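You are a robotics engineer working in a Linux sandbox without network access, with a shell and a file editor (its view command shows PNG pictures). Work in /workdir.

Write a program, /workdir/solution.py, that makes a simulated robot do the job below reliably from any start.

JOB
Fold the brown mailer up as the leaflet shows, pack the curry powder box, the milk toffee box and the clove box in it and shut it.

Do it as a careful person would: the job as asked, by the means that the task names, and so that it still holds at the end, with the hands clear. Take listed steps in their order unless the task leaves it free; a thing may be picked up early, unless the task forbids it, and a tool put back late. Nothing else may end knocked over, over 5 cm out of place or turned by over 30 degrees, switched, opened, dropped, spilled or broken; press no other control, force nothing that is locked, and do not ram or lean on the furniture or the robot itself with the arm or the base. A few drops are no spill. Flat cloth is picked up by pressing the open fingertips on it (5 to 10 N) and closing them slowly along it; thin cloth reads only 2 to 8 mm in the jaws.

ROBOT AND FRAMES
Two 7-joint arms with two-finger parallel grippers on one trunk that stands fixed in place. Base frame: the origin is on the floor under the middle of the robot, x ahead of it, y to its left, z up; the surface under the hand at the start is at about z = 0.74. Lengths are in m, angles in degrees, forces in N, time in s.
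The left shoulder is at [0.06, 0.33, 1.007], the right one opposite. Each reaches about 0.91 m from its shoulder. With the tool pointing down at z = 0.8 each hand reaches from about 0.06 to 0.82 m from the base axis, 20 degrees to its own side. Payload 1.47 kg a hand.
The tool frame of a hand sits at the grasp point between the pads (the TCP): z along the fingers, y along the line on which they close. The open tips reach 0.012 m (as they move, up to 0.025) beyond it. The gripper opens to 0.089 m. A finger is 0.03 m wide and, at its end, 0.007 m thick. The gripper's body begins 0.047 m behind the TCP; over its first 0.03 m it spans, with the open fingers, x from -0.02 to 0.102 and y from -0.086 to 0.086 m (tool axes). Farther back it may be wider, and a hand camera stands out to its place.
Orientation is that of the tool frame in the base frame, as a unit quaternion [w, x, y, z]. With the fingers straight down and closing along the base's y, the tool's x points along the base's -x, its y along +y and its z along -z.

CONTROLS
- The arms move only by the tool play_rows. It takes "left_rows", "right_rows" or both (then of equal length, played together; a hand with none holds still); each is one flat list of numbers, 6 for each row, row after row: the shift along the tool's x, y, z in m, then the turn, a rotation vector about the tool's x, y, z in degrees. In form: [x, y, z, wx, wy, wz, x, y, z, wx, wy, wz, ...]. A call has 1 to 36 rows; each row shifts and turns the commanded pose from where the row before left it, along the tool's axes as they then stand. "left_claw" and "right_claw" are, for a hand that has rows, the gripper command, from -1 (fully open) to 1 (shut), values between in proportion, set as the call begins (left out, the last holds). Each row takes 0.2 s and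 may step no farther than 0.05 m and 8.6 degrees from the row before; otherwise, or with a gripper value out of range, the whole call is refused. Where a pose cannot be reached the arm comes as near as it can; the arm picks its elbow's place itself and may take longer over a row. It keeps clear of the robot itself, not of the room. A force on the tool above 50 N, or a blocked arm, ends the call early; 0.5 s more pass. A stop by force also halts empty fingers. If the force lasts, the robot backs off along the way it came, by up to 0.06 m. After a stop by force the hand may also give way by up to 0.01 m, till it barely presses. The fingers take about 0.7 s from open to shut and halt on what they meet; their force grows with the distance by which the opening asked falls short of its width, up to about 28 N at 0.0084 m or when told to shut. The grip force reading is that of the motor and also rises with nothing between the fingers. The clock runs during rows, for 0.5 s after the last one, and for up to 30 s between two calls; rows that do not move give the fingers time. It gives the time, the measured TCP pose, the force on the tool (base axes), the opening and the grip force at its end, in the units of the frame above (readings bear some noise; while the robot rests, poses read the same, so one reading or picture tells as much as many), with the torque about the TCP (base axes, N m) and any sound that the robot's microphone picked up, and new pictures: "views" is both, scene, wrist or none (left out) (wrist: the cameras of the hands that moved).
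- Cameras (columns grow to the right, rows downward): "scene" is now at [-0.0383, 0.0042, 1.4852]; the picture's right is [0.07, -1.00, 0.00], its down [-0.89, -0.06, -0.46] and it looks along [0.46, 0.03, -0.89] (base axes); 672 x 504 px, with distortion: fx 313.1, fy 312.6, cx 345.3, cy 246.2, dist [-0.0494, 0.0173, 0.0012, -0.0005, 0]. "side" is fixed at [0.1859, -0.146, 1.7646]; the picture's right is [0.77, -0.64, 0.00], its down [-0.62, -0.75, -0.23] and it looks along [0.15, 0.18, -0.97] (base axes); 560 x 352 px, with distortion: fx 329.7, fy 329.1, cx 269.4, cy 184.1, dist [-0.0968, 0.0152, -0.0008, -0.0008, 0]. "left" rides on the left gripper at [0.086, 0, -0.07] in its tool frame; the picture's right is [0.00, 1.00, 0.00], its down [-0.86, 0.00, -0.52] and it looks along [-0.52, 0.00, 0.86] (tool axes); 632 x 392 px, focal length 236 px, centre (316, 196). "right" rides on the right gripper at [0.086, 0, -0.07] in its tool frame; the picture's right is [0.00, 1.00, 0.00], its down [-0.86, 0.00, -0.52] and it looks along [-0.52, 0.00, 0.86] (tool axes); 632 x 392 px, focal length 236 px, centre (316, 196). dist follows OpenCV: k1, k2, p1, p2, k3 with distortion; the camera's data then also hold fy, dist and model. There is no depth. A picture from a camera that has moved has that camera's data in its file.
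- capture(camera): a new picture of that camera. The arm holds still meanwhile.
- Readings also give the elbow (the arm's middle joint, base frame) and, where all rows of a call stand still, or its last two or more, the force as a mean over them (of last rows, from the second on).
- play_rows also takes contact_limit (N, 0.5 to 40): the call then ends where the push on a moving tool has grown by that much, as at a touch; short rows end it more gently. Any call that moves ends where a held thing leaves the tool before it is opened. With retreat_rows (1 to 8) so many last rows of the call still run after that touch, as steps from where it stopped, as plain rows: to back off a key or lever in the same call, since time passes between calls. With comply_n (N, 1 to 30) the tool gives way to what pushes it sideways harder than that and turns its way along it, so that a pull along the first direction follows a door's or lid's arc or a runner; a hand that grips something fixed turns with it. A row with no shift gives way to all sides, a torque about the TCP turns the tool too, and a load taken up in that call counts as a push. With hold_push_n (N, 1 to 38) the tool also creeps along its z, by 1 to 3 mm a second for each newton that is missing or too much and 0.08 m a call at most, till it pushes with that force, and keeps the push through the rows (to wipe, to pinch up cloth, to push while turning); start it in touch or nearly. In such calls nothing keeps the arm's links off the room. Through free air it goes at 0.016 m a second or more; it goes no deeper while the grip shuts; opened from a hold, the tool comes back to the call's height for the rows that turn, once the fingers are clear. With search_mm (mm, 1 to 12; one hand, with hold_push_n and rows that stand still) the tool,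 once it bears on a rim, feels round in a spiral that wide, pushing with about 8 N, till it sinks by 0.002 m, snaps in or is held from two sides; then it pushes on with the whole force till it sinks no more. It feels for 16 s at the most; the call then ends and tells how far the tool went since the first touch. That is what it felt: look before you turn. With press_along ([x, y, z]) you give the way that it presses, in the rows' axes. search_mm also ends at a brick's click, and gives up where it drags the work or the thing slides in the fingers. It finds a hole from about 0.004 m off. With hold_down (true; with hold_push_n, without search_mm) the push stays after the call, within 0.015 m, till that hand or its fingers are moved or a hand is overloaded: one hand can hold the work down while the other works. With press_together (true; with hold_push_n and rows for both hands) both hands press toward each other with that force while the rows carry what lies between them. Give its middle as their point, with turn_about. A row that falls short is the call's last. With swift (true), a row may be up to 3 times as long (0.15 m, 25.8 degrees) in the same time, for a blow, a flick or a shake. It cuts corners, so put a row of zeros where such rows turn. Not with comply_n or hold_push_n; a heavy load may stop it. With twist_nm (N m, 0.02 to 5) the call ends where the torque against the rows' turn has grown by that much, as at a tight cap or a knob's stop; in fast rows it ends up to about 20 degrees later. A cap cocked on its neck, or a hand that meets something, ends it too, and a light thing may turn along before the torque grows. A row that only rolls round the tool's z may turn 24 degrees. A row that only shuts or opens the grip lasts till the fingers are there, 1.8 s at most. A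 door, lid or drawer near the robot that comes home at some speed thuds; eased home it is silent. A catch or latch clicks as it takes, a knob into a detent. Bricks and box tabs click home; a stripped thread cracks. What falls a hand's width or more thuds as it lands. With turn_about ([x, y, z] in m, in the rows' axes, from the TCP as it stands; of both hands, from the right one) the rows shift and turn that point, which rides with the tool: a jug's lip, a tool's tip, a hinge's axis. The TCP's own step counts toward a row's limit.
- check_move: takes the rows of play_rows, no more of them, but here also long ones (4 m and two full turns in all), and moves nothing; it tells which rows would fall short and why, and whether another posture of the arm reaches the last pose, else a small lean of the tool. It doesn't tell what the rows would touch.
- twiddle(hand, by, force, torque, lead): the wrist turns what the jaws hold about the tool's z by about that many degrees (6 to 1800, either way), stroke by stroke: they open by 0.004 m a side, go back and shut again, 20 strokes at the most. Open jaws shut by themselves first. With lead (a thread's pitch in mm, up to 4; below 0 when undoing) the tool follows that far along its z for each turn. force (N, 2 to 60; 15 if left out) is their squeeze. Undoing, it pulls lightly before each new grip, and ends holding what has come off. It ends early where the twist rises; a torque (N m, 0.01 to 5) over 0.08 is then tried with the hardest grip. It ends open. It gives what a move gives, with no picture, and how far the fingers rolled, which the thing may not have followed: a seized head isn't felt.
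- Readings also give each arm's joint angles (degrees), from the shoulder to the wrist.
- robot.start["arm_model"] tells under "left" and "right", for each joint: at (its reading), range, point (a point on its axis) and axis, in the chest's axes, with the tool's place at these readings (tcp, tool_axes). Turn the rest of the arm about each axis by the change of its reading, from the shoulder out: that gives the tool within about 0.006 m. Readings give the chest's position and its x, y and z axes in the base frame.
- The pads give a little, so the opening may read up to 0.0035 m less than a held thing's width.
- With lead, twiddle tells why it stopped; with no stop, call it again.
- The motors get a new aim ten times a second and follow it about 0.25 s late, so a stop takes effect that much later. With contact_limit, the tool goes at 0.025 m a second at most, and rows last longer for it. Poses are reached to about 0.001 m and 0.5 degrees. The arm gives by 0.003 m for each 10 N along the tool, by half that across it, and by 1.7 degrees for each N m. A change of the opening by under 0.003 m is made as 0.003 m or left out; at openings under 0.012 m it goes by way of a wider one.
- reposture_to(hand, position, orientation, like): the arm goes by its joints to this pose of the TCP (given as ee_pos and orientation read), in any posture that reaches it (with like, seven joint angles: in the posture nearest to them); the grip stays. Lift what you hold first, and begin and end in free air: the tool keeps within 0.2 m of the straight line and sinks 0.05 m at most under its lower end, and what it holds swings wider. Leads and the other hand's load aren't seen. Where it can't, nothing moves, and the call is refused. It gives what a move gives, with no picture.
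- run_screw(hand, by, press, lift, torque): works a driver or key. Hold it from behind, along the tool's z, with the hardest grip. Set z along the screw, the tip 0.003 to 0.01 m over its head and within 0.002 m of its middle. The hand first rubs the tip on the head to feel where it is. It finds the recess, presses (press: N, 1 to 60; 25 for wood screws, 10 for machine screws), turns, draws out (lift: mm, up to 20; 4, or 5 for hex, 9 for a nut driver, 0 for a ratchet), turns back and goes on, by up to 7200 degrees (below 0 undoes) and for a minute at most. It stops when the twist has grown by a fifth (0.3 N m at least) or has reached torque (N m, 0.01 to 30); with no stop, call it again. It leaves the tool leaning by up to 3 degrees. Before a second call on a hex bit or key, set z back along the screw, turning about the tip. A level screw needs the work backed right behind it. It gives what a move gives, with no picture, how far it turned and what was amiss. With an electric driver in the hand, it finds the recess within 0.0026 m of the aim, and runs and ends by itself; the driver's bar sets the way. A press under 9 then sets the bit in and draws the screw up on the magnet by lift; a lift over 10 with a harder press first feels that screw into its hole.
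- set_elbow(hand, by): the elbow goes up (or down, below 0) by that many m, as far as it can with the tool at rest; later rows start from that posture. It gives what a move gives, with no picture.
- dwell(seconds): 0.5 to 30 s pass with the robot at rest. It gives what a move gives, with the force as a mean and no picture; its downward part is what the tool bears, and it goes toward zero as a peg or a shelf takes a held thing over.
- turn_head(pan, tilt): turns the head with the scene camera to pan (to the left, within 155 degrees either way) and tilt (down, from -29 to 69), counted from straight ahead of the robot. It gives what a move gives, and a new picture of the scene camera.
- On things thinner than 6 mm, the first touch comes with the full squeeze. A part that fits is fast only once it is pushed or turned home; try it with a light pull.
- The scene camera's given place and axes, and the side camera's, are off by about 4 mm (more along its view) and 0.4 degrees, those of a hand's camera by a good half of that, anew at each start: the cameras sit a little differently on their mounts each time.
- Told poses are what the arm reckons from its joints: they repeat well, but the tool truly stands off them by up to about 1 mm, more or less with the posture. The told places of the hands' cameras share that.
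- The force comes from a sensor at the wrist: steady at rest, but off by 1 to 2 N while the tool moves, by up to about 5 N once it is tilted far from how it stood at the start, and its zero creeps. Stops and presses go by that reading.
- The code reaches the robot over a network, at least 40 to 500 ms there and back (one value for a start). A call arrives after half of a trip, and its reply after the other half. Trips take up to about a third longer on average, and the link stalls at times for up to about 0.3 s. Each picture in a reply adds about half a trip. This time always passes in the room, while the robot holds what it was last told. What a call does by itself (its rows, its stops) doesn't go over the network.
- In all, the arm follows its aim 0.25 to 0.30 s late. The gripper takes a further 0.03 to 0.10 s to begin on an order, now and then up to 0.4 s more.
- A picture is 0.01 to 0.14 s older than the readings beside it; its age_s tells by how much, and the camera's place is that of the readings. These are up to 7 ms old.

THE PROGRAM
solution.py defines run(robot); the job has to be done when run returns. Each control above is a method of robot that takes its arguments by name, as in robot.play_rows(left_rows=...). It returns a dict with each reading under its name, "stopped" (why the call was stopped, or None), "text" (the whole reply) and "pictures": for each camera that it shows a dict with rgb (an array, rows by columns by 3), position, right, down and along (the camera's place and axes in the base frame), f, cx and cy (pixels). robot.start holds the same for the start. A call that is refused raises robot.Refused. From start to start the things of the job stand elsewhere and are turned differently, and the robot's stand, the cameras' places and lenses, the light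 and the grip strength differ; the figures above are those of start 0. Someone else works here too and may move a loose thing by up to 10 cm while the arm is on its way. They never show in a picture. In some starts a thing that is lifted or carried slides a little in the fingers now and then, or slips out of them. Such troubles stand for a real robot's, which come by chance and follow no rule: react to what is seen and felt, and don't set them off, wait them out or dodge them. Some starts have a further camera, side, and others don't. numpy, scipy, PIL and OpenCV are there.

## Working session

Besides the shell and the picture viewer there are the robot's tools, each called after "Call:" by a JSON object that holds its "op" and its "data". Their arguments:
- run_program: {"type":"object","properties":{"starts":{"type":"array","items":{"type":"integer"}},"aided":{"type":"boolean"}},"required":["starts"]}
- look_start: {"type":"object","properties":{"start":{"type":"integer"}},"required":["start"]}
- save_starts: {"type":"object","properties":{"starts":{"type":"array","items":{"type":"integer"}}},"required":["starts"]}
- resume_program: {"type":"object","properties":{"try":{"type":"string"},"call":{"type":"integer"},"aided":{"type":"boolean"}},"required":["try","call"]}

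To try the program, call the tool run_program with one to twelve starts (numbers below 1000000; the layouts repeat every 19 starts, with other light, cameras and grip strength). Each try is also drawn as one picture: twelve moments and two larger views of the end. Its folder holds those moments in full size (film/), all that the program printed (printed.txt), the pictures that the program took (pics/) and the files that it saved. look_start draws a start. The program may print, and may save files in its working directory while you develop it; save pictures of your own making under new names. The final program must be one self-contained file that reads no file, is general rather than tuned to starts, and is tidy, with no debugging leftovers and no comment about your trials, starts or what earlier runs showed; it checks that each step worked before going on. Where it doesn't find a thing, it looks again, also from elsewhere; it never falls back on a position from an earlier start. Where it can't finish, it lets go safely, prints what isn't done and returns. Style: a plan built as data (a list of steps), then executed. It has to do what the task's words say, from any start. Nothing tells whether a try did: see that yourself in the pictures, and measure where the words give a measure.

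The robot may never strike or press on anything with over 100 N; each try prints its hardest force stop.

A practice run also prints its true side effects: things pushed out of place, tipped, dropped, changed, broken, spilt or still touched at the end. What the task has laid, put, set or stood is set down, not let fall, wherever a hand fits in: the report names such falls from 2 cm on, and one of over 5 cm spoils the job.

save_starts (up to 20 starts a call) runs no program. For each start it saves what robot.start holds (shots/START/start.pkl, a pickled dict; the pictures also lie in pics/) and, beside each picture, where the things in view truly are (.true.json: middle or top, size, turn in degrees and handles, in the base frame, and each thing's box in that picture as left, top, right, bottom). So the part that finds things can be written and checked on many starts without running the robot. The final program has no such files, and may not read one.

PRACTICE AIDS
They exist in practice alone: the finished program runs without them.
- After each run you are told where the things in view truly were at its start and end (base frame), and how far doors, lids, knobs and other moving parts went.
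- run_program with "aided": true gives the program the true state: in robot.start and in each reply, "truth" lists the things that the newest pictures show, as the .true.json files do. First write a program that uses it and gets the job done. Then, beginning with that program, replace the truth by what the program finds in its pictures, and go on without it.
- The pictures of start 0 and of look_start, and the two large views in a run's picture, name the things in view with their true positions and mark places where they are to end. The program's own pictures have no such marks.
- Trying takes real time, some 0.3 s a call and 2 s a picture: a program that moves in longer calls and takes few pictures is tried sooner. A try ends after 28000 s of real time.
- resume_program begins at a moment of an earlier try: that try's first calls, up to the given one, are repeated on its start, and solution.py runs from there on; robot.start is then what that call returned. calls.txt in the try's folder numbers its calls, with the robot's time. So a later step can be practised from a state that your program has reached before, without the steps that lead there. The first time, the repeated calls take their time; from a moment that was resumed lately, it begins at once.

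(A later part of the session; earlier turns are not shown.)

View /tmp/c220.png

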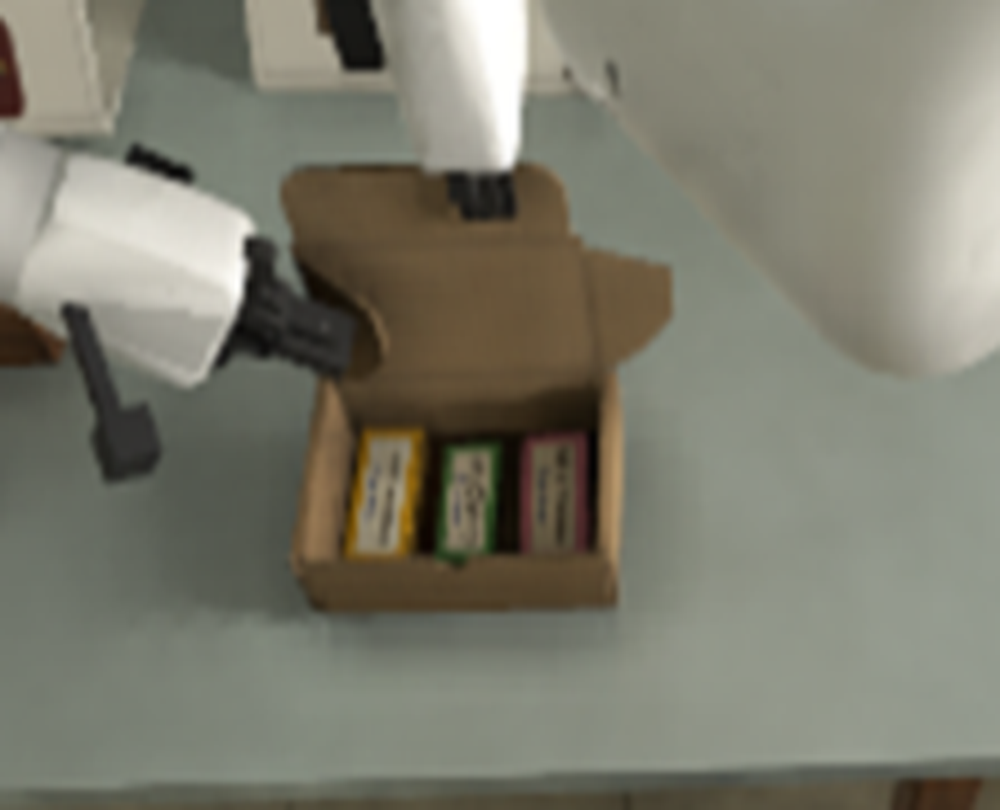

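View /tmp/sheet097.png

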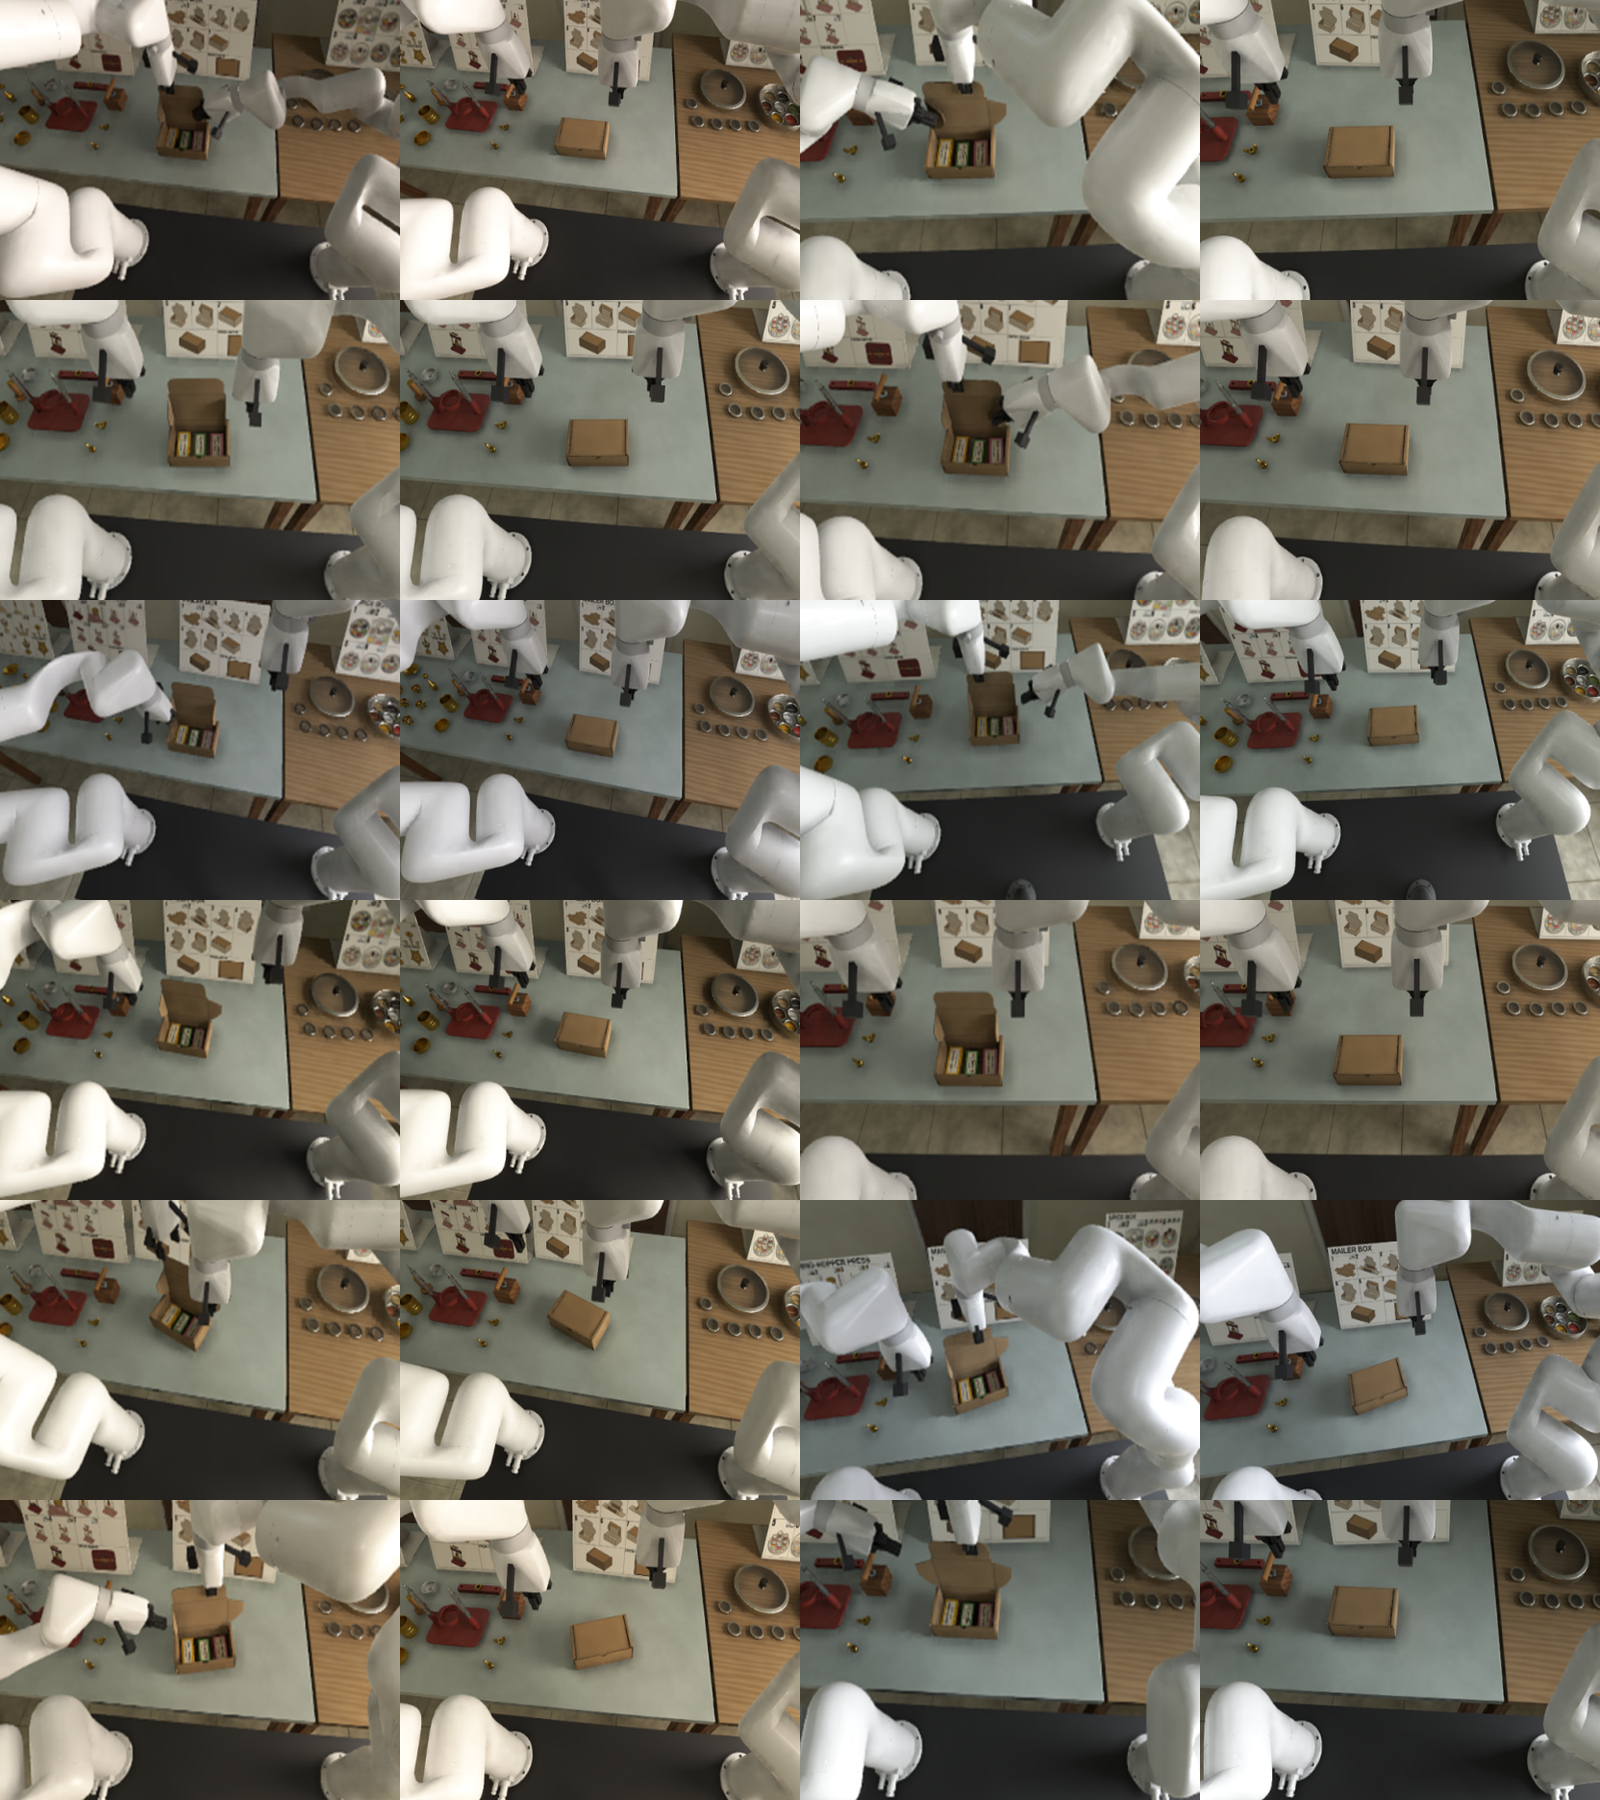

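```bash
cd /workdir; cat src/c_arms.py; cat src/e_job.py
```

```text
# ---------------------------------------------------------------- arms

# Postures in which the arms work clear of their joints' limits, named by where the elbow is.
POSTURES = {
    LEFT: {"up": [46, -41, -44, 120, -27, 92, -170], "out": [68, -58, -49, 118, -41, 104, -155]},
    RIGHT: {"in": [-32, -30, 54, 112, 24, 86, -165], "out": [-54, 50, 122, 110, -41, 99, -108]},
}


def attitude(azimuth, lean_x, lean_y):
    """The tool's axes. A hand's pose is [x, y, z, azimuth, lean x, lean y].

    The azimuth is that of the camera's side of the hand, and the lean is the way in which the top
    of the hand is tipped from upright.
    """
    tipped = Rotation.from_rotvec([-lean_y, lean_x, 0], degrees=True).as_matrix()
    return tipped @ about_z(azimuth) @ np.diag([1.0, -1, -1])


def finger_reach(gap):
    """How far the fingertips stand out beyond the tool's centre at this opening."""
    return np.sqrt(55 ** 2 - (gap / 2 - 9) ** 2) - 29.4


class Slipped(Snag):
    """What the hand carried has left the fingers."""


class Hand:
    def __init__(self, arms, side):
        self.arms, self.side, self.name, self.camera = arms, side, SIDE_NAME[side], Camera()
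        self.aim, self.posture, self.holding = np.array([0, 0, 0, -180.0 * side, 0, 0]), None, False
        self.resync()
        self.gap = self.opening()

    def reading(self, key):
        return self.arms.reply[f"{self.name}_{key}"]

    def opening(self):
        return 1000 * self.reading("finger_gap")

    def measured(self):
        axes = Rotation.from_quat(np.roll(self.reading("orientation"), -1)).as_matrix()
        up = -axes[:, 2]
        lean = up[:2] / max(np.hypot(*up[:2]), 1e-9) * np.degrees(np.arccos(np.clip(up[2], -1, 1)))
        level = attitude(0, *lean).T @ axes
        azimuth = self.aim[3] + wrapped(np.degrees(np.arctan2(-level[1, 0], level[0, 0])) - self.aim[3])
        return np.array([*(1000 * np.array(self.reading("ee_pos"))), azimuth, *lean])

    def resync(self):
        self.aim = self.measured()

    def tip(self, frame, at=(0, 0, 0)):
        pose = self.measured()
        return frame.from_base(pose[:3] + attitude(*pose[3:]) @ np.add(at, [0, 0, finger_reach(self.opening())]))

    def force(self, frame):
        mean = self.arms.reply.get(f"{self.name}_mean force", self.reading("contact_force"))
        return np.array(mean) @ frame.axes

    def shifted(self, frame, *step):
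        return self.aim + [*(frame.axes @ step), 0, 0, 0]

    def go(self, *poses, gap=None, **options):
        """Move through the poses, or stay; True if a touch ended the move."""
        return self.arms.play({self: poses}, {} if gap is None else {self: gap}, **options)

    def push(self, force, direction, *poses, **options):
        """Keep up a push in a direction of the base frame while moving through the poses."""
        along = attitude(*self.aim[3:]).T @ direction / np.linalg.norm(direction)
        self.go(*poses, hold_push_n=force, press_along=along.tolist(), exact=False, **options)
        self.resync()

    def bear_down(self, force, rest=8):
        self.push(force, [0, 0, -1], rest=rest, hold_down=True)
        self.holding = True

    def rise(self, height):
        self.resync()
        self.go(self.aim + [0, 0, 8, 0, 0, 0], self.aim + [0, 0, height, 0, 0, 0], step=20, exact=False)
        self.resync()

    def strayed(self):
        """Whether the arm of the upright hand has drifted out of its posture."""
        return np.any(abs(np.subtract(self.reading("joint angles"), self.posture))[[2, 4, 5]] > [60, 16, 70])

    def reposture(self, pose):
        """Take up the posture at this pose; an arm that finds no way there stays as it is."""
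        turn = np.roll(Rotation.from_matrix(attitude(*pose[3:])).as_quat(), 1)
        with contextlib.suppress(self.arms.robot.Refused):
            self.arms.call("reposture_to", hand=self.name, position=(pose[:3] / 1000).tolist(),
                           orientation=turn.tolist(), like=self.posture)
            self.aim = pose
        self.resync()

    def keep_elbow(self, lowest=-1, highest=1):
        """Bring the elbow between these heights (m) over the shoulder."""
        height = self.reading("elbow")[2] - self.arms.reply["chest position"][2]
        by = np.clip(height, lowest, highest) - height
        if abs(by) > 0.01:
            self.arms.call("set_elbow", hand=self.name, by=float(by))

    def brace(self):
        """Move the elbow: the left one down, as on top it makes a push unsteady; the right one up, off the neck."""
        self.keep_elbow(*((-1, 0.145) if self.side == LEFT else (0.26, 1)))

    def swing_round(self, pose):
        """Turn the upright hand a long way to this pose, by halves, so that the elbow does not sink meanwhile."""
        for share in (0.6, 0.5, 1):
            self.go(self.aim + share * (pose - self.aim))
            self.brace()

    def release(self, gap):
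        """Stop bearing down, then open the fingers."""
        load = self.reading("contact_force")[2]
        if load > 6:
            self.go(self.aim + [0, 0, 0.27 * load, 0, 0, 0], step=3, exact=False)
        self.go(gap=gap, rest=3, exact=False)
        self.resync()


class Stance:
    """Makes the poses that put the point `at` of a hand (tool axes, from between its tips) on places in a frame."""

    def __init__(self, hand, frame, azimuth, lean=(0, 0), at=(0, 0, 0), gap=0):
        self.hand, self.frame = hand, frame
        self.usual = {"azimuth": azimuth, "lean": lean, "at": at, "gap": gap}

    def __call__(self, *place, **changes):
        azimuth, lean, at, gap = (self.usual | changes).values()
        angles = [azimuth + self.frame.yaw, *(self.frame.axes[:2, :2] @ lean)]
        centre = self.frame.to_base(place) - attitude(*angles) @ np.add(at, [0, 0, finger_reach(gap)])
        return np.array([*centre, *angles])


class Arms:
    MOST_ROWS = 36

    def __init__(self, robot):
        self.robot, self.reply, self.clicks = robot, robot.start, 0
        self.hands = {side: Hand(self, side) for side in (LEFT, RIGHT)}

    def call(self, control, **arguments):
        self.reply = getattr(self.robot, control)(**arguments)
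        self.clicks += (self.reply.get("heard") or "").count("click")

    def dwell(self, seconds):
        self.call("dwell", seconds=seconds)

    @staticmethod
    def paths(goals, step, turn, rest):
        """For each hand the poses after each row, all hands passing their goals together."""
        paths = {hand: [hand.aim] for hand in goals}
        for index in range(max(map(len, goals.values()))):
            legs = {hand: (paths[hand][-1], poses[min(index, len(poses) - 1)] if len(poses) else hand.aim)
                    for hand, poses in goals.items()}
            rows = 1
            for a, b in legs.values():
                angle = np.degrees(Rotation.from_matrix(attitude(*a[3:]).T @ attitude(*b[3:])).magnitude())
                angle = max(angle, np.linalg.norm(b[3:] - a[3:]))
                rows = max(rows, int(np.ceil(max(np.linalg.norm(b[:3] - a[:3]) / step, angle / turn) - 1e-6)))
            for hand, (a, b) in legs.items():
                paths[hand] += list(np.linspace(a, b, rows + 1)[1:])
        return {hand: path[1:] + path[-1:] * max(rest, len(path) == 1) for hand, path in paths.items()}

    def play(self, goals, gaps=None, step=40, turn=8, rest=0, touch=None, guard=None, carrying=False,
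             exact=True, **options):
        """Move the hands through their goals in rows of at most step and turn, then rest for some rows.

        The move ends at a push of `touch` newtons and gives True; a push of `guard` newtons is a snag.
        """
        for hand, poses in goals.items():
            hand.holding = False
            unloaded = np.linalg.norm(hand.reading("contact_force")) < 3.5
            if len(poses) and unloaded and np.linalg.norm((hand.measured() - hand.aim)[:3]) > 1.8:
                hand.resync()
        paths = self.paths(goals, step, turn, rest)
        if touch or guard:
            options["contact_limit"] = touch or guard
        for hand, gap in (gaps or {}).items():
            hand.gap = gap
            options[f"{hand.name}_claw"] = float(np.interp(gap, [0, 17.5, 44.5, 88.9], [1, 0.6, 0, -1]))
        first, done, restarts = next(iter(paths)), 0, 0
        while done < len(paths[first]):
            for hand, path in paths.items():
                rows = []
                for pose in path[done:done + self.MOST_ROWS]:
                    axes = attitude(*hand.aim[3:])
                    rows += (axes.T @ (pose - hand.aim)[:3] / 1000).tolist()
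                    rows += Rotation.from_matrix(axes.T @ attitude(*pose[3:])).as_rotvec(degrees=True).tolist()
                    hand.aim = pose
                options[f"{hand.name}_rows"] = rows
            self.call("play_rows", **options)
            stopped = self.reply["stopped"]
            if not stopped:
                done += self.MOST_ROWS
                continue
            for hand in paths:
                hand.resync()
            if touch and "as much as" in stopped:
                return True
            if "held thing" not in stopped or restarts == 4:
                raise Snag(stopped)
            if carrying:
                raise Slipped(stopped)
            restarts += 1
            done += int(np.argmin(np.linalg.norm(paths[first][done:done + self.MOST_ROWS] - first.aim, axis=1)))
            paths, done = self.paths({hand: path[done:] for hand, path in paths.items()}, step, turn, 0), 0
        for hand in paths:
            miss = hand.measured() - hand.aim
            if exact and (np.linalg.norm(miss[:3]) > 10 or np.linalg.norm(miss[3:]) > 6):
                hand.resync()
                raise Snag(f"the {hand.name} hand did not get where it was sent")
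        return False


# ---------------------------------------------------------------- what is known of the job, and looking

WORK_AREA = np.array([400.0, 100, 740])
CARD = 2.9
HIGH = 270


class Job:
    def __init__(self, robot):
        self.robot, self.arms = robot, Arms(robot)
        self.hands = self.arms.hands
        self.left, self.right = self.hands[LEFT], self.hands[RIGHT]
        self.head, self.mailer = Camera(), Body(mailer_panels(), CARD, WORK_AREA[2])
        self.table, self.boxes, self.packed, self.lost = None, {}, [], False

    @property
    def frame(self):
        return self.mailer.frame

    def note(self, folds):
        self.mailer = self.mailer.changed(folds)

    def view(self, hand):
        return View(self.robot.capture(camera=hand.name)["pictures"][hand.name], hand.camera, self.frame.origin)

    def head_views(self):
        """Pictures from the head: as it stands, then turned to and fro."""
        yield View(self.robot.capture(camera="scene")["pictures"]["scene"], self.head, WORK_AREA)
        for pan, tilt in ((10, 60), (35, 58), (-20, 58), (10, 45)):
            yield View(self.robot.turn_head(pan=pan, tilt=tilt)["pictures"]["scene"], self.head, WORK_AREA)

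    def perch_pose(self, hand, height=200):
        """Where a hand waits and looks from: beside the tray, clear of the lid and of the other hand."""
        return Stance(hand, self.frame, -180 * hand.side - self.frame.yaw)(-20, 150 * hand.side, height)

    def aside_pose(self, hand, beyond=0):
        return Stance(hand, Frame(*self.frame.origin, 0), -180 * hand.side)(0, (270 + beyond) * hand.side, 320)

    def perch(self, hand, *by_way_of, height=200):
        """Take a hand that is clear of the work to its perch, turning it only once it is up there."""
        goal, last = self.perch_pose(hand, height), by_way_of[-1] if by_way_of else hand.aim
        if not (by_way_of or hand.gap or hand.strayed()) and np.linalg.norm(goal - last) < 8:
            return
        hand.go(*by_way_of, np.array([*goal[:2], max(goal[2], last[2]), last[3], 0, 0]), gap=0, exact=False)
        if hand.strayed():
            hand.go(np.array([*self.aside_pose(hand)[:3], *hand.aim[3:]]), exact=False)
            hand.reposture(self.aside_pose(hand))
        if np.linalg.norm(goal - hand.aim) > 3:
            hand.go(goal, exact=False)

    def let_go(self):
        """Free the hands, last the one that holds the work down: back along the fingers, then up above everything."""
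        self.lost = True
        for hand in sorted(self.hands.values(), key=lambda each: each.holding):
            hand.resync()
            if hand.tip(self.frame)[2] < 235:
                gripping = hand.opening() > hand.gap + 0.8
                hand.release(min(hand.opening() + 16 * gripping, 88))
                back = hand.aim - [*(70 * attitude(*hand.aim[3:])[:, 2]), 0, 0, 0]
                hand.go(back, step=10, exact=False)
                hand.rise(max(HIGH - hand.tip(self.frame)[2], 8))
            self.perch(hand, height=HIGH)

    def stand_aside(self, *hands, beyond=0):
        goals = {hand: self.aside_pose(hand, beyond) for hand in hands or self.hands.values()}
        self.arms.play({hand: [np.array([*hand.aim[:2], goal[2], *hand.aim[3:]]), goal]
                        for hand, goal in goals.items()}, exact=False)

    def search(self, middle, span, yaws):
        """Find the mailer roughly, from the head."""
        best = (0.35, None)
        for view in self.head_views():
            best = max(best, search(self.mailer, view, middle, span, yaws), key=lambda trial: trial[0])
            if best[0] > 0.6:
                break
        if best[1] is None:
            raise Snag("the mailer is not to be seen")
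        self.mailer = best[1]

    def fitted(self, view, mailer, doubtful):
        unsure = mailer.above(75) + mailer.family(doubtful)
        spread = {"x": 10, "y": 10, "yaw": 4} | {name: 4 for name in mailer.above(10) if name not in unsure}
        trued_up = view.camera.mount.any()
        return fit(mailer, [view], spread, slack=1.2 if trued_up else 2.4, leave_out=unsure)

    def locate(self, hand, doubtful=()):
        """Find the mailer exactly from where a hand is now. Gives the view, and how far off the mailer was."""
        view, before = self.view(hand), self.mailer.place
        found = self.fitted(view, self.mailer, doubtful)
        if found.support < 0.7:
            rough = search(self.mailer, view, self.frame.origin, 130, self.frame.yaw + np.arange(-40, 41, 4))[1]
            found = max(found, self.fitted(view, rough, doubtful), key=lambda trial: trial.support)
        if found.support < 0.5 or max(found.doubt["x"], found.doubt["y"]) > 3.5:
            raise Snag("the mailer does not look as it should")
        self.mailer = self.mailer.moved(found.body.place)
        return view, np.linalg.norm((self.mailer.place - before) * [1, 1, 2])

    def look(self, hand, height=200, doubtful=()):
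        """Find the mailer from the hand's perch; failing that from higher up, and then from the head."""
        failures = 0
        for _ in range(6):
            high = self.lost
            self.perch(hand, height=HIGH if high else height)
            try:
                view, off = self.locate(hand, doubtful)
                self.lost = False
                if off < 25 and (failures or not high):
                    return view
            except Snag:
                failures, self.lost = failures + 1, True
                if failures == 2:
                    self.stand_aside()
                    self.search(self.frame.origin, 220, self.frame.yaw + np.arange(-60, 61, 5))
        raise Snag("the mailer does not look as it should")

    def confirm(self, hand):
        """Find the mailer once a hand is committed to it; a jump means that the hand stands wrong."""
        view, off = self.locate(hand)
        if off > 15:
            raise Snag("the mailer has moved")
        return view

    def gauge(self, views, choices):
        """Note the choice of folds that explains the card in the views best; it takes clear signs to beat the first."""
        scores = np.zeros(len(choices))
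        for view in views:
            masks = np.array([view.silhouette(self.mailer.changed(folds)) for folds in choices])
            change = masks - masks[0]
            scores += np.sum(change * (view.card - 0.5 * view.lit) - 0.1 * abs(change), (1, 2))
        scores[0] += 25
        self.note(choices[scores.argmax()])

    def update_boxes(self, view):
        """Note where this view shows the boxes that are still to be packed, and give their names."""
        found = {}
        for name in BOXES.keys() - self.packed:
            middle = self.boxes[name].frame.origin if name in self.boxes else self.frame.origin
            found[name] = find_box(name, view, self.mailer, middle, 150 if name in self.boxes else 550)
        self.boxes |= {name: box for name, box in found.items() if box}
        return [name for name, box in found.items() if box]

    def seek_box(self, name):
        """Find a box afresh: from the right hand's perch, then from elsewhere."""
        if name in self.update_boxes(self.look(self.right)):
            return
        self.boxes.pop(name, None)
        for hand, azimuth, u, v in ((self.right, 90, 40, -230), (self.right, 0, 60, -280), (self.right, 150, -40, -330),
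                                    (self.right, 0, 100, -120), (self.left, -90, 0, 170)):
            hand.go(self.perch_pose(hand, HIGH), Stance(hand, self.frame, azimuth)(u, v, HIGH), gap=88.9, exact=False)
            seen = self.update_boxes(self.view(hand))
            self.perch(hand)
            if name in seen:
                return
        raise Snag(f"the {name} is not to be seen")


def survey(job):
    """Find the blank, feel the table's height, true up the hands' cameras on the blank and map the table."""
    job.mailer = job.mailer.moved([*WORK_AREA[:2], 0])
    job.stand_aside()
    for hand in job.hands.values():
        hand.reposture(job.aside_pose(hand))
    job.search(WORK_AREA, 320, range(-180, 180, 5))
    job.stand_aside()
    job.look(job.left)
    probe = Stance(job.left, job.frame, -180 - job.frame.yaw)
    job.left.go(probe(20, 40, 200), probe(20, 40, 45))
    if not job.left.go(probe(20, 40, -30), step=3, touch=2):
        raise Snag("no table was felt under the blank")
    job.note({"z": job.frame.origin[2] + job.left.tip(job.frame)[2] - CARD + 0.2})
    job.left.rise(200)
    level, views = Frame(*job.frame.to_base([60, 0, 0]), 0), []
    for side, hand in job.hands.items():
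        shots, across = [], 40 if side == LEFT else -110
        for azimuth, ahead, height in ((180, -60, 300), (90, 0, 250), (0, 30, 220)):
            hand.go(Stance(hand, level, -azimuth * side)(ahead, across, height), gap=88.9, rest=1, exact=False)
            shots.append(job.view(hand))
        hand.go(Stance(hand, level, -180 * side)(-60, 270 * side, 320), gap=0, exact=False)
        found = fit(job.mailer, shots, {"x": 20, "y": 20, "yaw": 5}, camera=hand.camera)
        if found.support < 0.8:
            hand.camera.mount = np.zeros(6)
            raise Snag("the views of the blank do not agree")
        job.mailer, views = found.body, views + shots
    for view in views:
        job.update_boxes(view)
    job.table = Table(views, job.mailer, job.boxes.values())
```

```bash
cd /workdir; cat src/f_fold.py; cat src/i_plan.py
```

```text
# ---------------------------------------------------------------- folding the tray

NEAR_EDGE = (-15, 0, 0)
CAMERA_EDGE = (15, 0, 0)
EAR_IN = 55
FINGER = np.array([(x, y * half, z) for x in (-15, 15) for y in (-1, 1) for half, z in ((6.5, 0), (12, -10))])


class Lever:
    """A hand at work on one wall: x points out from the floor's middle and y along the crease."""

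    def __init__(self, hand, frame, heading, turn, gap):
        self.hand, self.frame, self.turn, self.gap = hand, frame.turned(heading), turn, gap
        self.flip = np.array([cos(turn), cos(turn), 1])
        self.inward = -self.frame.axes[:, 0]

    def __call__(self, x, y, z, lean=(0, 0), spin=0, at=NEAR_EDGE):
        return Stance(self.hand, self.frame, self.turn + spin, lean, self.flip * at, self.gap)(x, y, z)

    def tip(self, at=NEAR_EDGE):
        return self.hand.tip(self.frame, self.flip * at)

    def force(self):
        return self.hand.force(self.frame)


def outer_face(hinge, along, angle):
    """The point (x, z) on the outside of a wall that stands at this angle."""
    return np.array([hinge + along * cos(angle) + 1.5 * sin(angle), 1.5 + along * sin(angle) - 1.5 * cos(angle)])


def pin(hand, stance, u, v, force, z=0):
    """Set the fingertips on card that lies at this height, ease into the push and leave them pressing."""
    hand.go(stance(u, v, z + 40), step=25)
    hand.go(stance(u, v, z + 13), step=10)
    if not hand.go(stance(u, v, z - 4), step=3, touch=3):
        raise Snag("there is no card under the holding hand")
    hand.go(hand.aim - [0, 0, 0.35 * force, 0, 0, 0], step=1, rest=2, touch=0.6 * force, exact=False)
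    hand.bear_down(force, rest=6)


def pry(lever, edge, y, force, lift, strides):
    """Walk two fingers in turn up the cut edge of flat card, pressing on it, until both are under it."""
    hand, half = lever.hand, lever.gap / 2 + 3.5

    def corner(finger):
        return -15, finger * half, 0

    def on(finger, x, z, roll, spin):
        return lever(x, y - finger * half, z, (0, roll * finger), -spin * finger, corner(finger))

    hand.go(on(1, edge + 8, 32, 0, 4), gap=lever.gap, rest=1, step=25)
    hand.go(on(1, edge + 8, 6, 0, 4), step=5, guard=4)
    on_table = hand.go(on(1, edge + 8, -2.5, 0, 4), step=3, touch=2, exact=False)
    low = lever.tip(corner(1))[2] + 0.6 if on_table else 0.8
    hand.go(on(1, edge + 7, low, 0, 4))
    if not hand.go(on(1, edge - 8, low, 0, 4), step=2, touch=2):
        raise Snag("the card's edge was not felt")
    hand.push(force, lever.inward, rest=4)
    roll, finger = np.degrees(np.arcsin(lift / (lever.gap + 10))), 1
    for _ in range(strides):
        x = lever.tip(corner(finger))[0]
        hand.push(force, lever.inward, on(finger, x, low + lift, roll, 4), on(finger, x, low + lift, roll, 0),
                  on(-finger, x, low + 0.3, -roll, 4), step=1, turn=1.5)
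        finger = -finger
    x = lever.tip(corner(finger))[0]
    hand.push(force, lever.inward, on(finger, x, low + 1, 0, 4), on(finger, x, low + 1, 0, 0), step=1.5, turn=2)


def lift_edge(lever, y, length, angles, forces):
    """Raise the edge that leans on the fingers through these angles about its crease, keeping a light push on it."""
    for before, angle, force in zip(angles, angles[1:], forces):
        x, z = lever.tip()[::2] + outer_face(0, length, angle) - outer_face(0, length, before)
        lever.hand.push(force, lever.inward, lever(x, y, z), step=1 + length / 120)


def raise_front_wall(job):
    holder, hand, y = job.left, job.right, 42
    job.look(hand)
    stance = Stance(holder, Frame(*job.frame.to_base([28, 20, 0]), min(job.frame.yaw, 0)), 0, (8, 35))
    job.perch(holder)
    holder.go(stance(4, 100, 200, lean=(0, 0)), stance(4, 0, 100))
    holder.keep_elbow(lowest=0.27)
    pin(holder, stance, 0, 0, 26)
    job.confirm(hand)
    lever = Lever(hand, job.frame, 180, 0, 40)
    hand.go(lever(125, 130, 130), lever(125, y, 60), gap=lever.gap)
    pry(lever, 117, y, 6, lift=6, strides=3)
    lift_edge(lever, y, 60.5, (15, 30, 45, 58), (5, 5, 5))

    def against(angle):
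        x, z = outer_face(52, 52, angle)
        return lever(x, y, z)

    hand.go(lever(outer_face(52, 60.5, 70)[0], y, 46), *map(against, range(90, 151, 10)), step=5, rest=2)
    job.arms.dwell(6)
    hand.go(*map(against, range(140, 89, -10)), lever(85, y, 50), lever(90, y, 75), step=8)
    job.perch(hand, lever(90, 140, 100))
    holder.rise(100)
    job.perch(holder)


def footprint(job):
    """The zones that the mailer itself takes up on the table."""
    zones = []
    for corners in job.mailer.corners().values():
        low, high = job.frame.from_base(corners).min(0), job.frame.from_base(corners).max(0)
        if low[2] < 20 and min(high[:2] - low[:2]) > 20:
            zones.append(Zone((low[0], high[0]), (low[1], high[1]), Table.HEIGHTS[0]))
    return zones


def make_room(job, needs, shunned):
    """Draw the mailer along by one of its walls if a piece of work needs it elsewhere."""
    for _ in range(3):
        job.update_boxes(job.look(job.right))
        goal = job.table.best_place(job.mailer.place, needs, footprint(job), job.boxes.values(), shunned)
        if goal is None:
            return
        hand, other = (job.left, job.right) if job.mailer.state["left wall"] > 85 else (job.right, job.left)
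        job.stand_aside(other, beyond=max(other.side * (goal - job.mailer.place)[1], 0))
        if hand is job.left:
            job.look(hand)
            u, lean = (-30, -14) if job.mailer.state["left wing"] else (-10, -10)
            grip = grip_side_wall(job, LEFT, u, 30, lean)
        else:
            grip = grip_front_wall(job)
        places = np.linspace(job.mailer.place, goal, 6)[1:]
        hand.go(*(grip(job.mailer.moved(place).frame) for place in places), step=10, turn=3, rest=2)
        job.mailer = job.mailer.moved(goal)
        hand.release(32)
        hand.rise(110)
        job.look(hand)
        if np.linalg.norm((job.mailer.place - goal) * [1, 1, 2]) < 15:
            return


def grip_front_wall(job):
    """The right hand takes hold of the front wall. Gives the grip's pose for any frame."""
    hand = job.right

    def grip(frame, z=28):
        return Stance(hand, frame, 90, (0, -10))(-59, -40, z)

    hand.go(grip(job.frame, 160), grip(job.frame, 80), gap=34)
    hand.go(grip(job.frame), step=5, guard=4)
    grasp(hand, 1, 6)
    return grip


def grasp(hand, least, most, *poses):
    hand.go(*poses, gap=0, rest=5)
    if not least - 1 < hand.opening() < most:
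        raise Snag(f"the {hand.name} fingers shut to {hand.opening():.0f} mm, not on what they should")


def raise_back_wall(job):
    """Lift the back wall by the far end of the lid, then crease it from behind."""
    holder, hand, y, hinge, length = job.right, job.left, -35, 55, 224.3
    job.look(holder)
    stance = Stance(holder, job.frame, -90, (0, -24), CAMERA_EDGE, gap=60)
    holder.swing_round(stance(-10, -176, 200, lean=(0, 0)))
    holder.go(stance(-10, -176, 130), gap=60)
    pin(holder, stance, -10, -176, 30)
    job.perch(hand)
    job.confirm(hand)
    lever, angle = Lever(hand, job.frame, 0, -180, 40), job.mailer.state["back wall"]

    def under_edge(angle, below, away=0):
        return lever(hinge + length * cos(angle) + away, y, length * sin(angle) - below)

    def behind(angle, along, spin=180):
        x, z = outer_face(hinge, along, angle)
        return lever(x + 15, y, z, spin=spin, at=(0, 0, 0))

    above = max(200, length * sin(angle) + 45)
    hand.go(lever(-20, 165, above), lever(hinge + length * cos(angle) + 20, y, above), gap=lever.gap)
    if angle < 10:
        pry(lever, 281, y, 3, lift=11, strides=3)
    else:
        hand.go(under_edge(angle, 22, 20), step=10)
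    below = 14
    if angle < 45:
        angles = np.linspace(max(angle, 7), 45, 6)
        lift_edge(lever, y, length, [angles[0] - 0.5, *angles], np.interp(angles, [14, 30], [3, 4.5]))
        angle = np.degrees(np.arccos(np.clip((lever.tip()[0] - hinge) / length, 0, 1)))
        below = length * sin(angle) - lever.tip()[2]
    angles = np.linspace(angle + 5, 85, 7)
    hand.go(*map(under_edge, angles, np.interp(angles, [65, 85], [below, 14])), step=6, rest=3)
    hand.go(*(behind(angle, 205, 0) for angle in (95, 105, 115)), step=12)
    hand.go(behind(120, 205), gap=0)
    hand.go(behind(122, 150), behind(120, 100), behind(80, 85), behind(75, 52), step=10)
    hand.go(*(behind(angle, 52) for angle in (95, 110, 120, 130, 138)), step=4, rest=2)
    hand.push(11, lever.frame.axes @ [-sin(140), 0, cos(140)], rest=36)
    clear = Stance(hand, job.frame, 0)
    hand.go(*(behind(angle, 52) for angle in (140, 125, 115)), clear(75, y, 50, lean=(5, 0)),
            clear(130, y, 55, lean=(5, 0)), step=10)
    job.perch(hand, clear(130, y, 265))
    holder.rise(130)
    job.perch(holder)


def fold_ear(job, side, end):
    """Push an ear of the back wall (end 1) or the front wall (end -1) well past square, so that it stays in."""
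    hand, angles = job.hands[side], [-12, 0, 30, 40, 60, 90, 110, 130]

    def against(angle, away=0):
        if end < 0:
            azimuth, lean = (-135, (0, 8)) if side == LEFT else (-45, (-10, -10))
        else:
            azimuth = side * np.interp(angle, angles, [-15, 5, 5, 15, 20, 30, 30, 30])
            lean = (np.interp(angle, angles, [-32, -26, -26, -24, -22, -20, -22, -16]),
                    side * np.interp(angle, angles, [36, 38, 38, 35, 35, 35, 38, 42]))
        corners = FINGER @ attitude(azimuth, *lean).T
        along = np.array([-end * sin(angle), side * cos(angle), 0])
        normal = np.array([end * cos(angle), side * sin(angle), 0])
        corner = corners[np.argmin(corners @ normal)]
        out = np.interp(angle, [60, 80], [45, 41]) if end > 0 else 39
        place = ([end * 57.5, side * 92.4, 7 - corners[:, 2].min()]
                 + along * (out - 0.7 * corner @ along) + normal * (1.5 + away - corner @ normal))
        return Stance(hand, job.frame, azimuth, lean)(*place)

    ready = against(-12, 6)
    outside = [ready + [*(job.frame.axes @ [0, side * out, up]), 0, 0, 0] for out, up in ((70, 130), (30, 25))]
    hand.go(np.array([*job.perch_pose(hand)[:3], ready[3], 0, 0]), outside[0], gap=0)
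    hand.go(outside[1], step=25)
    hand.go(ready, step=8)
    hand.go(*map(against, (0, 15, 30, 45, 60, 75, 90, 105, 120, 130, 138)), step=6, rest=2)
    job.arms.dwell(5)
    hand.go(*map(against, (125, 110, 95, 80)), against(68, 4), step=8)
    hand.go(hand.shifted(job.frame, -25 * (end > 0), 60 * side, 80), step=20)
    job.perch(hand)


def fold_ears(job, side):
    holder, hand = job.hands[-side], job.hands[side]
    job.look(holder)
    azimuth, lean, u, v = (-180, (-5, 4), -30, 40) if holder.side == LEFT else (-90, (-5, -12), -4, -55)
    stance = Stance(holder, job.frame, azimuth, lean, CAMERA_EDGE)
    job.perch(hand)
    holder.swing_round(stance(-40, 130 * holder.side, 200))
    holder.go(stance(u, v, 90))
    pin(holder, stance, u, v, 25)
    job.confirm(hand)
    for end, name in ((1, "back"), (-1, "front")):
        if job.mailer.state[f"{hand.name} {name} ear"] < EAR_IN:
            fold_ear(job, side, end)
    holder.rise(80)
    job.perch(holder)


def hold_front_wall(job):
    """The right hand holds the front wall upright and the floor down."""
    hand = job.right
    stance = Stance(hand, job.frame, -90, (0, -6), CAMERA_EDGE)
    hand.brace()
    hand.go(stance(-60, -55, max(hand.tip(job.frame)[2], 100)), stance(-60, -55, 80), gap=34)
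    hand.go(stance(-60, -55, 40), stance(-56.5, -55, 8), step=10)
    grasp(hand, 1, 6, stance(-56.5, -55, 6))
    hand.bear_down(22, rest=12)


def grip_side_wall(job, side, u, z, lean):
    """The hand of this side takes hold of its finished wall. Gives the grip's pose for any frame."""
    hand = job.hands[side]

    def grip(frame, height=z):
        return Stance(hand, frame, -180 * side, (lean, 0))(u, side * 92.3, height)

    hand.go(grip(job.frame, 130) + [*job.frame.axes @ [-20, 0, 0], 0, 0, 0], grip(job.frame, 80), gap=30)
    hand.go(grip(job.frame), step=10, guard=8)
    grasp(hand, 7, 13)
    return grip


def let_go_of_wall(hand):
    hand.release(30)
    hand.rise(100)


def lining_face(angle, along, wall):
    """The point (v, z) on the outside of the lining, when it has turned this far down from upright."""
    return np.array([95.8 - 7 * sin(wall) - along * sin(angle) + 1.5 * cos(angle),
                     62.4 + 7 * cos(wall) + along * cos(angle) + 1.5 * sin(angle)])


def astride(job, side):
    """Makes poses of a hand over its side wall from the place (v, z) of its inner finger; roll lowers the outer one."""
    stance = Stance(job.hands[side], job.frame, -180 * side)
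    return lambda v, z, gap=0, roll=0: stance(-2, side * (v + cos(roll) * gap / 2), z - sin(roll) * gap / 2,
                                              lean=(-8, side * roll), gap=gap)


def lift_side_wall(job, side):
    """Raise a side wall by the edge of its lining, and end with the shut fingers behind it."""
    hand = job.hands[side]
    lever, hinge = Lever(hand, job.frame, 90 * side, -180 * side, 52), 97
    raised = job.mailer.state[f"{hand.name} wall"]

    def under_edge(angle, away=0):
        angle = max(angle, raised - 10)
        return lever(hinge + 126 * cos(angle) + away, 0, 127 * sin(angle), at=(-15, 0, -21),
                     lean=(np.interp(angle, [10, 18, 40, 68], [0, 35, 35, 0]), 0))

    hand.go(lever(170, 0, 200), lever(232, 0, 130), gap=lever.gap)
    if raised < 10:
        pry(lever, 224.5, 0, 3.5, lift=9, strides=3)
        hinge = lever.tip()[0] - 124.5
    else:
        hand.go(under_edge(12, 20), step=10)
    for angles in ((12, 14, 16, 18), (24, 30), (40, 50, 60, 68)):
        hand.go(*map(under_edge, angles), step=6, turn=5, rest=2)
    x, _, z = lever.tip()
    hand.go(*(Stance(hand, job.frame, -side * (90 + spin), (-8 * spin / 90, 0))(
        -2, side * (x + 15 * cos(spin) + 12 * sin(spin)), z) for spin in range(0, 91, 15)), gap=0, step=8)


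def turn_lining_over(job, side):
    """Bring a side wall up and its lining over the ears until it lies level. Gives the pose that seats it."""
    hand, over = job.hands[side], astride(job, side)
    if job.mailer.state[f"{hand.name} lining"] > 30:
        # A finger slides off a lining that is already curled, so a wall that has sprung back is caught between both.
        hand.posture = POSTURES[side]["out"]
        job.perch(hand)
        hand.go(over(135, 200, 57), over(135, 74, 57, 40), gap=57)
        hand.go(over(68, 72, 57, 40), over(62, 66, 57, 28), step=4, turn=4, rest=2)
        return over(53, 63, 57, 20)
    if job.mailer.state[f"{hand.name} ridge"]:
        hand.go(over(170, 200), over(170, 85), gap=0)
    else:
        lift_side_wall(job, side)
    hand.go(over(135, 95), over(116, 92), step=6)
    hand.go(*(over(*lining_face(angle, 21, max(angle - 12, angle / 2)) + [6.5, 1]) for angle in (15, 35, 55, 75, 90)),
            step=4, rest=2)
    return over(74, 64)


def lock_side_wall(job, side):
    """Straddle the wall, bring its lining down inside, squeeze it in and press its tabs into the floor."""
    hand, over, clicks = job.hands[side], astride(job, side), job.arms.clicks
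    if not hand.gap:
        hand.go(over(70, 73), step=4, rest=2)
        for gap in (14, 25, 36, 47, 57, 66):
            hand.go(over(70 - 0.06 * gap, 73, gap), gap=gap, step=8)
        hand.go(over(56, 66, 66), over(50, 57, 66), step=4, rest=2)
    hand.go(over(50, 54, 57), gap=57, step=4, turn=4, rest=2)
    idle, out = hand.force(job.frame), 0

    def leaning():
        """How much farther out the wall stands, by its push on the outer finger."""
        return np.clip(0.4 * (side * (hand.force(job.frame) - idle)[1] - 1), 0, 3)

    for angle, along in ((115, 43), (130, 45), (143, 49), (153, 52), (160, 52)):
        v, z = lining_face(angle, along, 88) + [0, 1]
        hand.go(over(v + out, z, 99.5 - v), gap=99.5 - v, step=4, rest=2)
        out += leaning()
    for gap in (23, 17, 11, 0, 0, 0, 0):
        z += np.clip(0.4 * (hand.force(job.frame)[2] + 1), 0, 3)
        hand.go(over(98 + out - max(gap, 10), z, max(gap, 10)), gap=gap, step=2, rest=3)
        out += leaning()
        if hand.opening() < 10.2:
            break
    hand.release(24)
    hand.go(over(80.3 + out, 85, 24), step=10, exact=False)
    hand.go(over(91.5 + out, 80), gap=0, rest=3)
    hand.go(over(91.5 + out, 58), step=3, touch=3)
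    hand.push(24 if job.arms.clicks < clicks + 2 else 12, [0, 0, -1], rest=12)
    hand.rise(70)


def fold_left_wall(job):
    """The first side wall closes only while the front wall and the back wall are held upright."""
    holder, hand = job.right, job.left
    job.look(holder)
    job.perch(hand)
    holder.swing_round(Stance(holder, job.frame, -90)(-40, -130, 200))
    hold_front_wall(job)
    job.confirm(hand)
    seated = turn_lining_over(job, LEFT)
    let_go_of_wall(holder)
    behind = Stance(holder, job.frame, -90, (0, -22))
    round_lid = [behind(-60, -70, 130), behind(-30, -160, 200), behind(165, -160, 200), behind(165, -55, 200)]
    holder.go(*round_lid, gap=0)
    holder.go(behind(47, -55, 200), step=10, rest=2)
    hand.go(seated, step=2, rest=2)
    holder.go(behind(110, -55, 200), step=15)
    holder.go(*reversed(round_lid))
    hold_front_wall(job)
    lock_side_wall(job, LEFT)
    job.perch(hand)
    let_go_of_wall(holder)
    job.perch(holder)


def fold_right_wall(job):
    holder, hand = job.left, job.right
    job.look(holder)
    holder.brace()
    grip_side_wall(job, LEFT, -4, 11, -10)
    holder.bear_down(20, rest=12)
    job.perch(hand)
    job.confirm(hand)
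    hand.go(turn_lining_over(job, RIGHT), step=2, rest=2)
    lock_side_wall(job, RIGHT)
    job.perch(hand)
    let_go_of_wall(holder)
    job.perch(holder)


# ---------------------------------------------------------------- the plan

def on_right(zones):
    return [Zone(zone.u, (-zone.v[1], -zone.v[0]), zone.height) for zone in zones]


EAR_ZONES = [Zone((-110, 110), (92, 205), 3), Zone((-130, 125), (92, 245), 35), Zone((-170, 155), (92, 272), 65),
             Zone((-110, 150), (250, 298), 100)]
WALL_ZONES = [Zone((-42, 42), (220, 265), 3), Zone((-82, 82), (200, 280), 35), Zone((-60, 60), (220, 345), 65),
              Zone((-50, 50), (345, 382), 100)]
WING_ZONES = [Zone((-90, 125), (96, 260), 100), Zone((0, 145), (260, 355), 150)]
GRIP_REACH = [Reach(LEFT, -10, 92, 250, 600)]
BACK_WALL_ROOM = Needs(75, [Zone((281, 320), (-75, 5), 3), Zone((250, 335), (-115, 45), 35),
                            Zone((281, 365), (-100, 30), 100), Zone((-75, 55), (-250, -224), 35),
                            Zone((-32, 12), (-300, -250), 35)],
                       [Reach(LEFT, -20, 150, 170, 600), Reach(LEFT, 314, -35, 0, 678)])
RIGHT_EAR_ROOM = Needs(90, on_right(EAR_ZONES), [Reach(LEFT, -20, 150, 230, 600), Reach(RIGHT, -57, -200, 355, 600)])
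LEFT_EAR_ROOM = Needs(90, EAR_ZONES, [Reach(LEFT, -87, 220, 232, 600), Reach(LEFT, -87, 150, 228, 600)])
LEFT_WALL_ROOM = Needs(90, WALL_ZONES + [Zone((120, 225), (-200, -20), 150)],
                       GRIP_REACH + [Reach(LEFT, 0, 160, 250, 600), Reach(RIGHT, 165, -55, 0, 725)])
RIGHT_WALL_ROOM = Needs(90, on_right(WALL_ZONES), GRIP_REACH + [Reach(RIGHT, 0, -224, 382, 600)])
PACKING_ROOM = Needs(90, [Zone((-100, 150), (-170, 92), 3)], GRIP_REACH)
LID_ROOM = Needs(90, WING_ZONES + on_right(WING_ZONES) + [Zone((57, 230), (-100, 20), 150)],
                 GRIP_REACH + [Reach(LEFT, -65, 100, 275, 600), Reach(RIGHT, 52, -35, 0, 635)])

# The room that a step needs is made first. `elbows` names the postures of the left and the right arm.
# `act` and `check` are a function with its arguments after the job.
Step = namedtuple("Step", "name room elbows act check")
PLAN = [
    Step("find the blank and the boxes", None, ("up", "out"), (survey,), (survey_made,)),
    Step("raise the front wall", None, ("up", "in"), (raise_front_wall,), (front_wall_stands,)),
    Step("raise the back wall", BACK_WALL_ROOM, ("up", "in"), (raise_back_wall,), (back_wall_stands,)),
    Step("fold the right ears in", RIGHT_EAR_ROOM, ("out", "in"), (fold_ears, RIGHT), (ears_in, RIGHT)),
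    Step("fold the left ears in", LEFT_EAR_ROOM, ("out", "in"), (fold_ears, LEFT), (ears_in, LEFT)),
    Step("fold and lock the left wall", LEFT_WALL_ROOM, ("out", "in"), (fold_left_wall,), (side_wall_locked, LEFT)),
    Step("fold and lock the right wall", RIGHT_WALL_ROOM, ("out", "in"), (fold_right_wall,), (side_wall_locked, RIGHT)),
    *(Step(f"pack the {name}", PACKING_ROOM, ("out", "out"), (pack, name, v), (box_inside, name))
      for name, v in zip(BOXES, (54, -54, 0))),
    *(Step(f"fold the {name} wing in", LID_ROOM, ("out", "out"), (fold_wing, side),
           (lid_part_folded, f"{name} wing", 90, 85)) for side, name in SIDE_NAME.items()),
    Step("fold the flap", LID_ROOM, ("out", "out"), (fold_flap,), (lid_part_folded, "flap", 64, 50)),
    Step("shut the lid", None, ("out", "out"), (shut_lid,), (lid_shut,)),
]
TRIES = 5


def attempt(job, what, function, *arguments):
    """Gives what the function gives; after a snag it frees the hands and gives None."""
    troubles = (Snag, job.robot.Refused)
    try:
        return function(job, *arguments)
    except troubles as trouble:
        print(f"{what}: {trouble}")
    for _ in range(TRIES):
        try:
            return job.let_go()
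        except troubles as trouble:
            print(f"letting go: {trouble}")


def carry_out(job, step):
    """Try a step until its check holds. Once it has failed twice, it is tried with the mailer in another place."""
    for hand, elbow in zip((job.left, job.right), step.elbows):
        hand.posture = POSTURES[hand.side][elbow]
    failed_at = []
    for _ in range(TRIES):
        if step.room:
            attempt(job, f"making room to {step.name}", make_room, step.room, failed_at[1:])
        attempt(job, step.name, *step.act)
        verdicts = (attempt(job, f"checking after: {step.name}", *step.check) for _ in range(2))
        if next((verdict for verdict in verdicts if verdict is not None), False):
            return True
        failed_at.append(job.mailer.place)
    return False


def run(robot):
    job = Job(robot)
    for index, step in enumerate(PLAN):
        if not carry_out(job, step):
            print("Not done:", "; ".join(later.name for later in PLAN[index:]))
            return
    print("The mailer is folded, packed and shut.")
```

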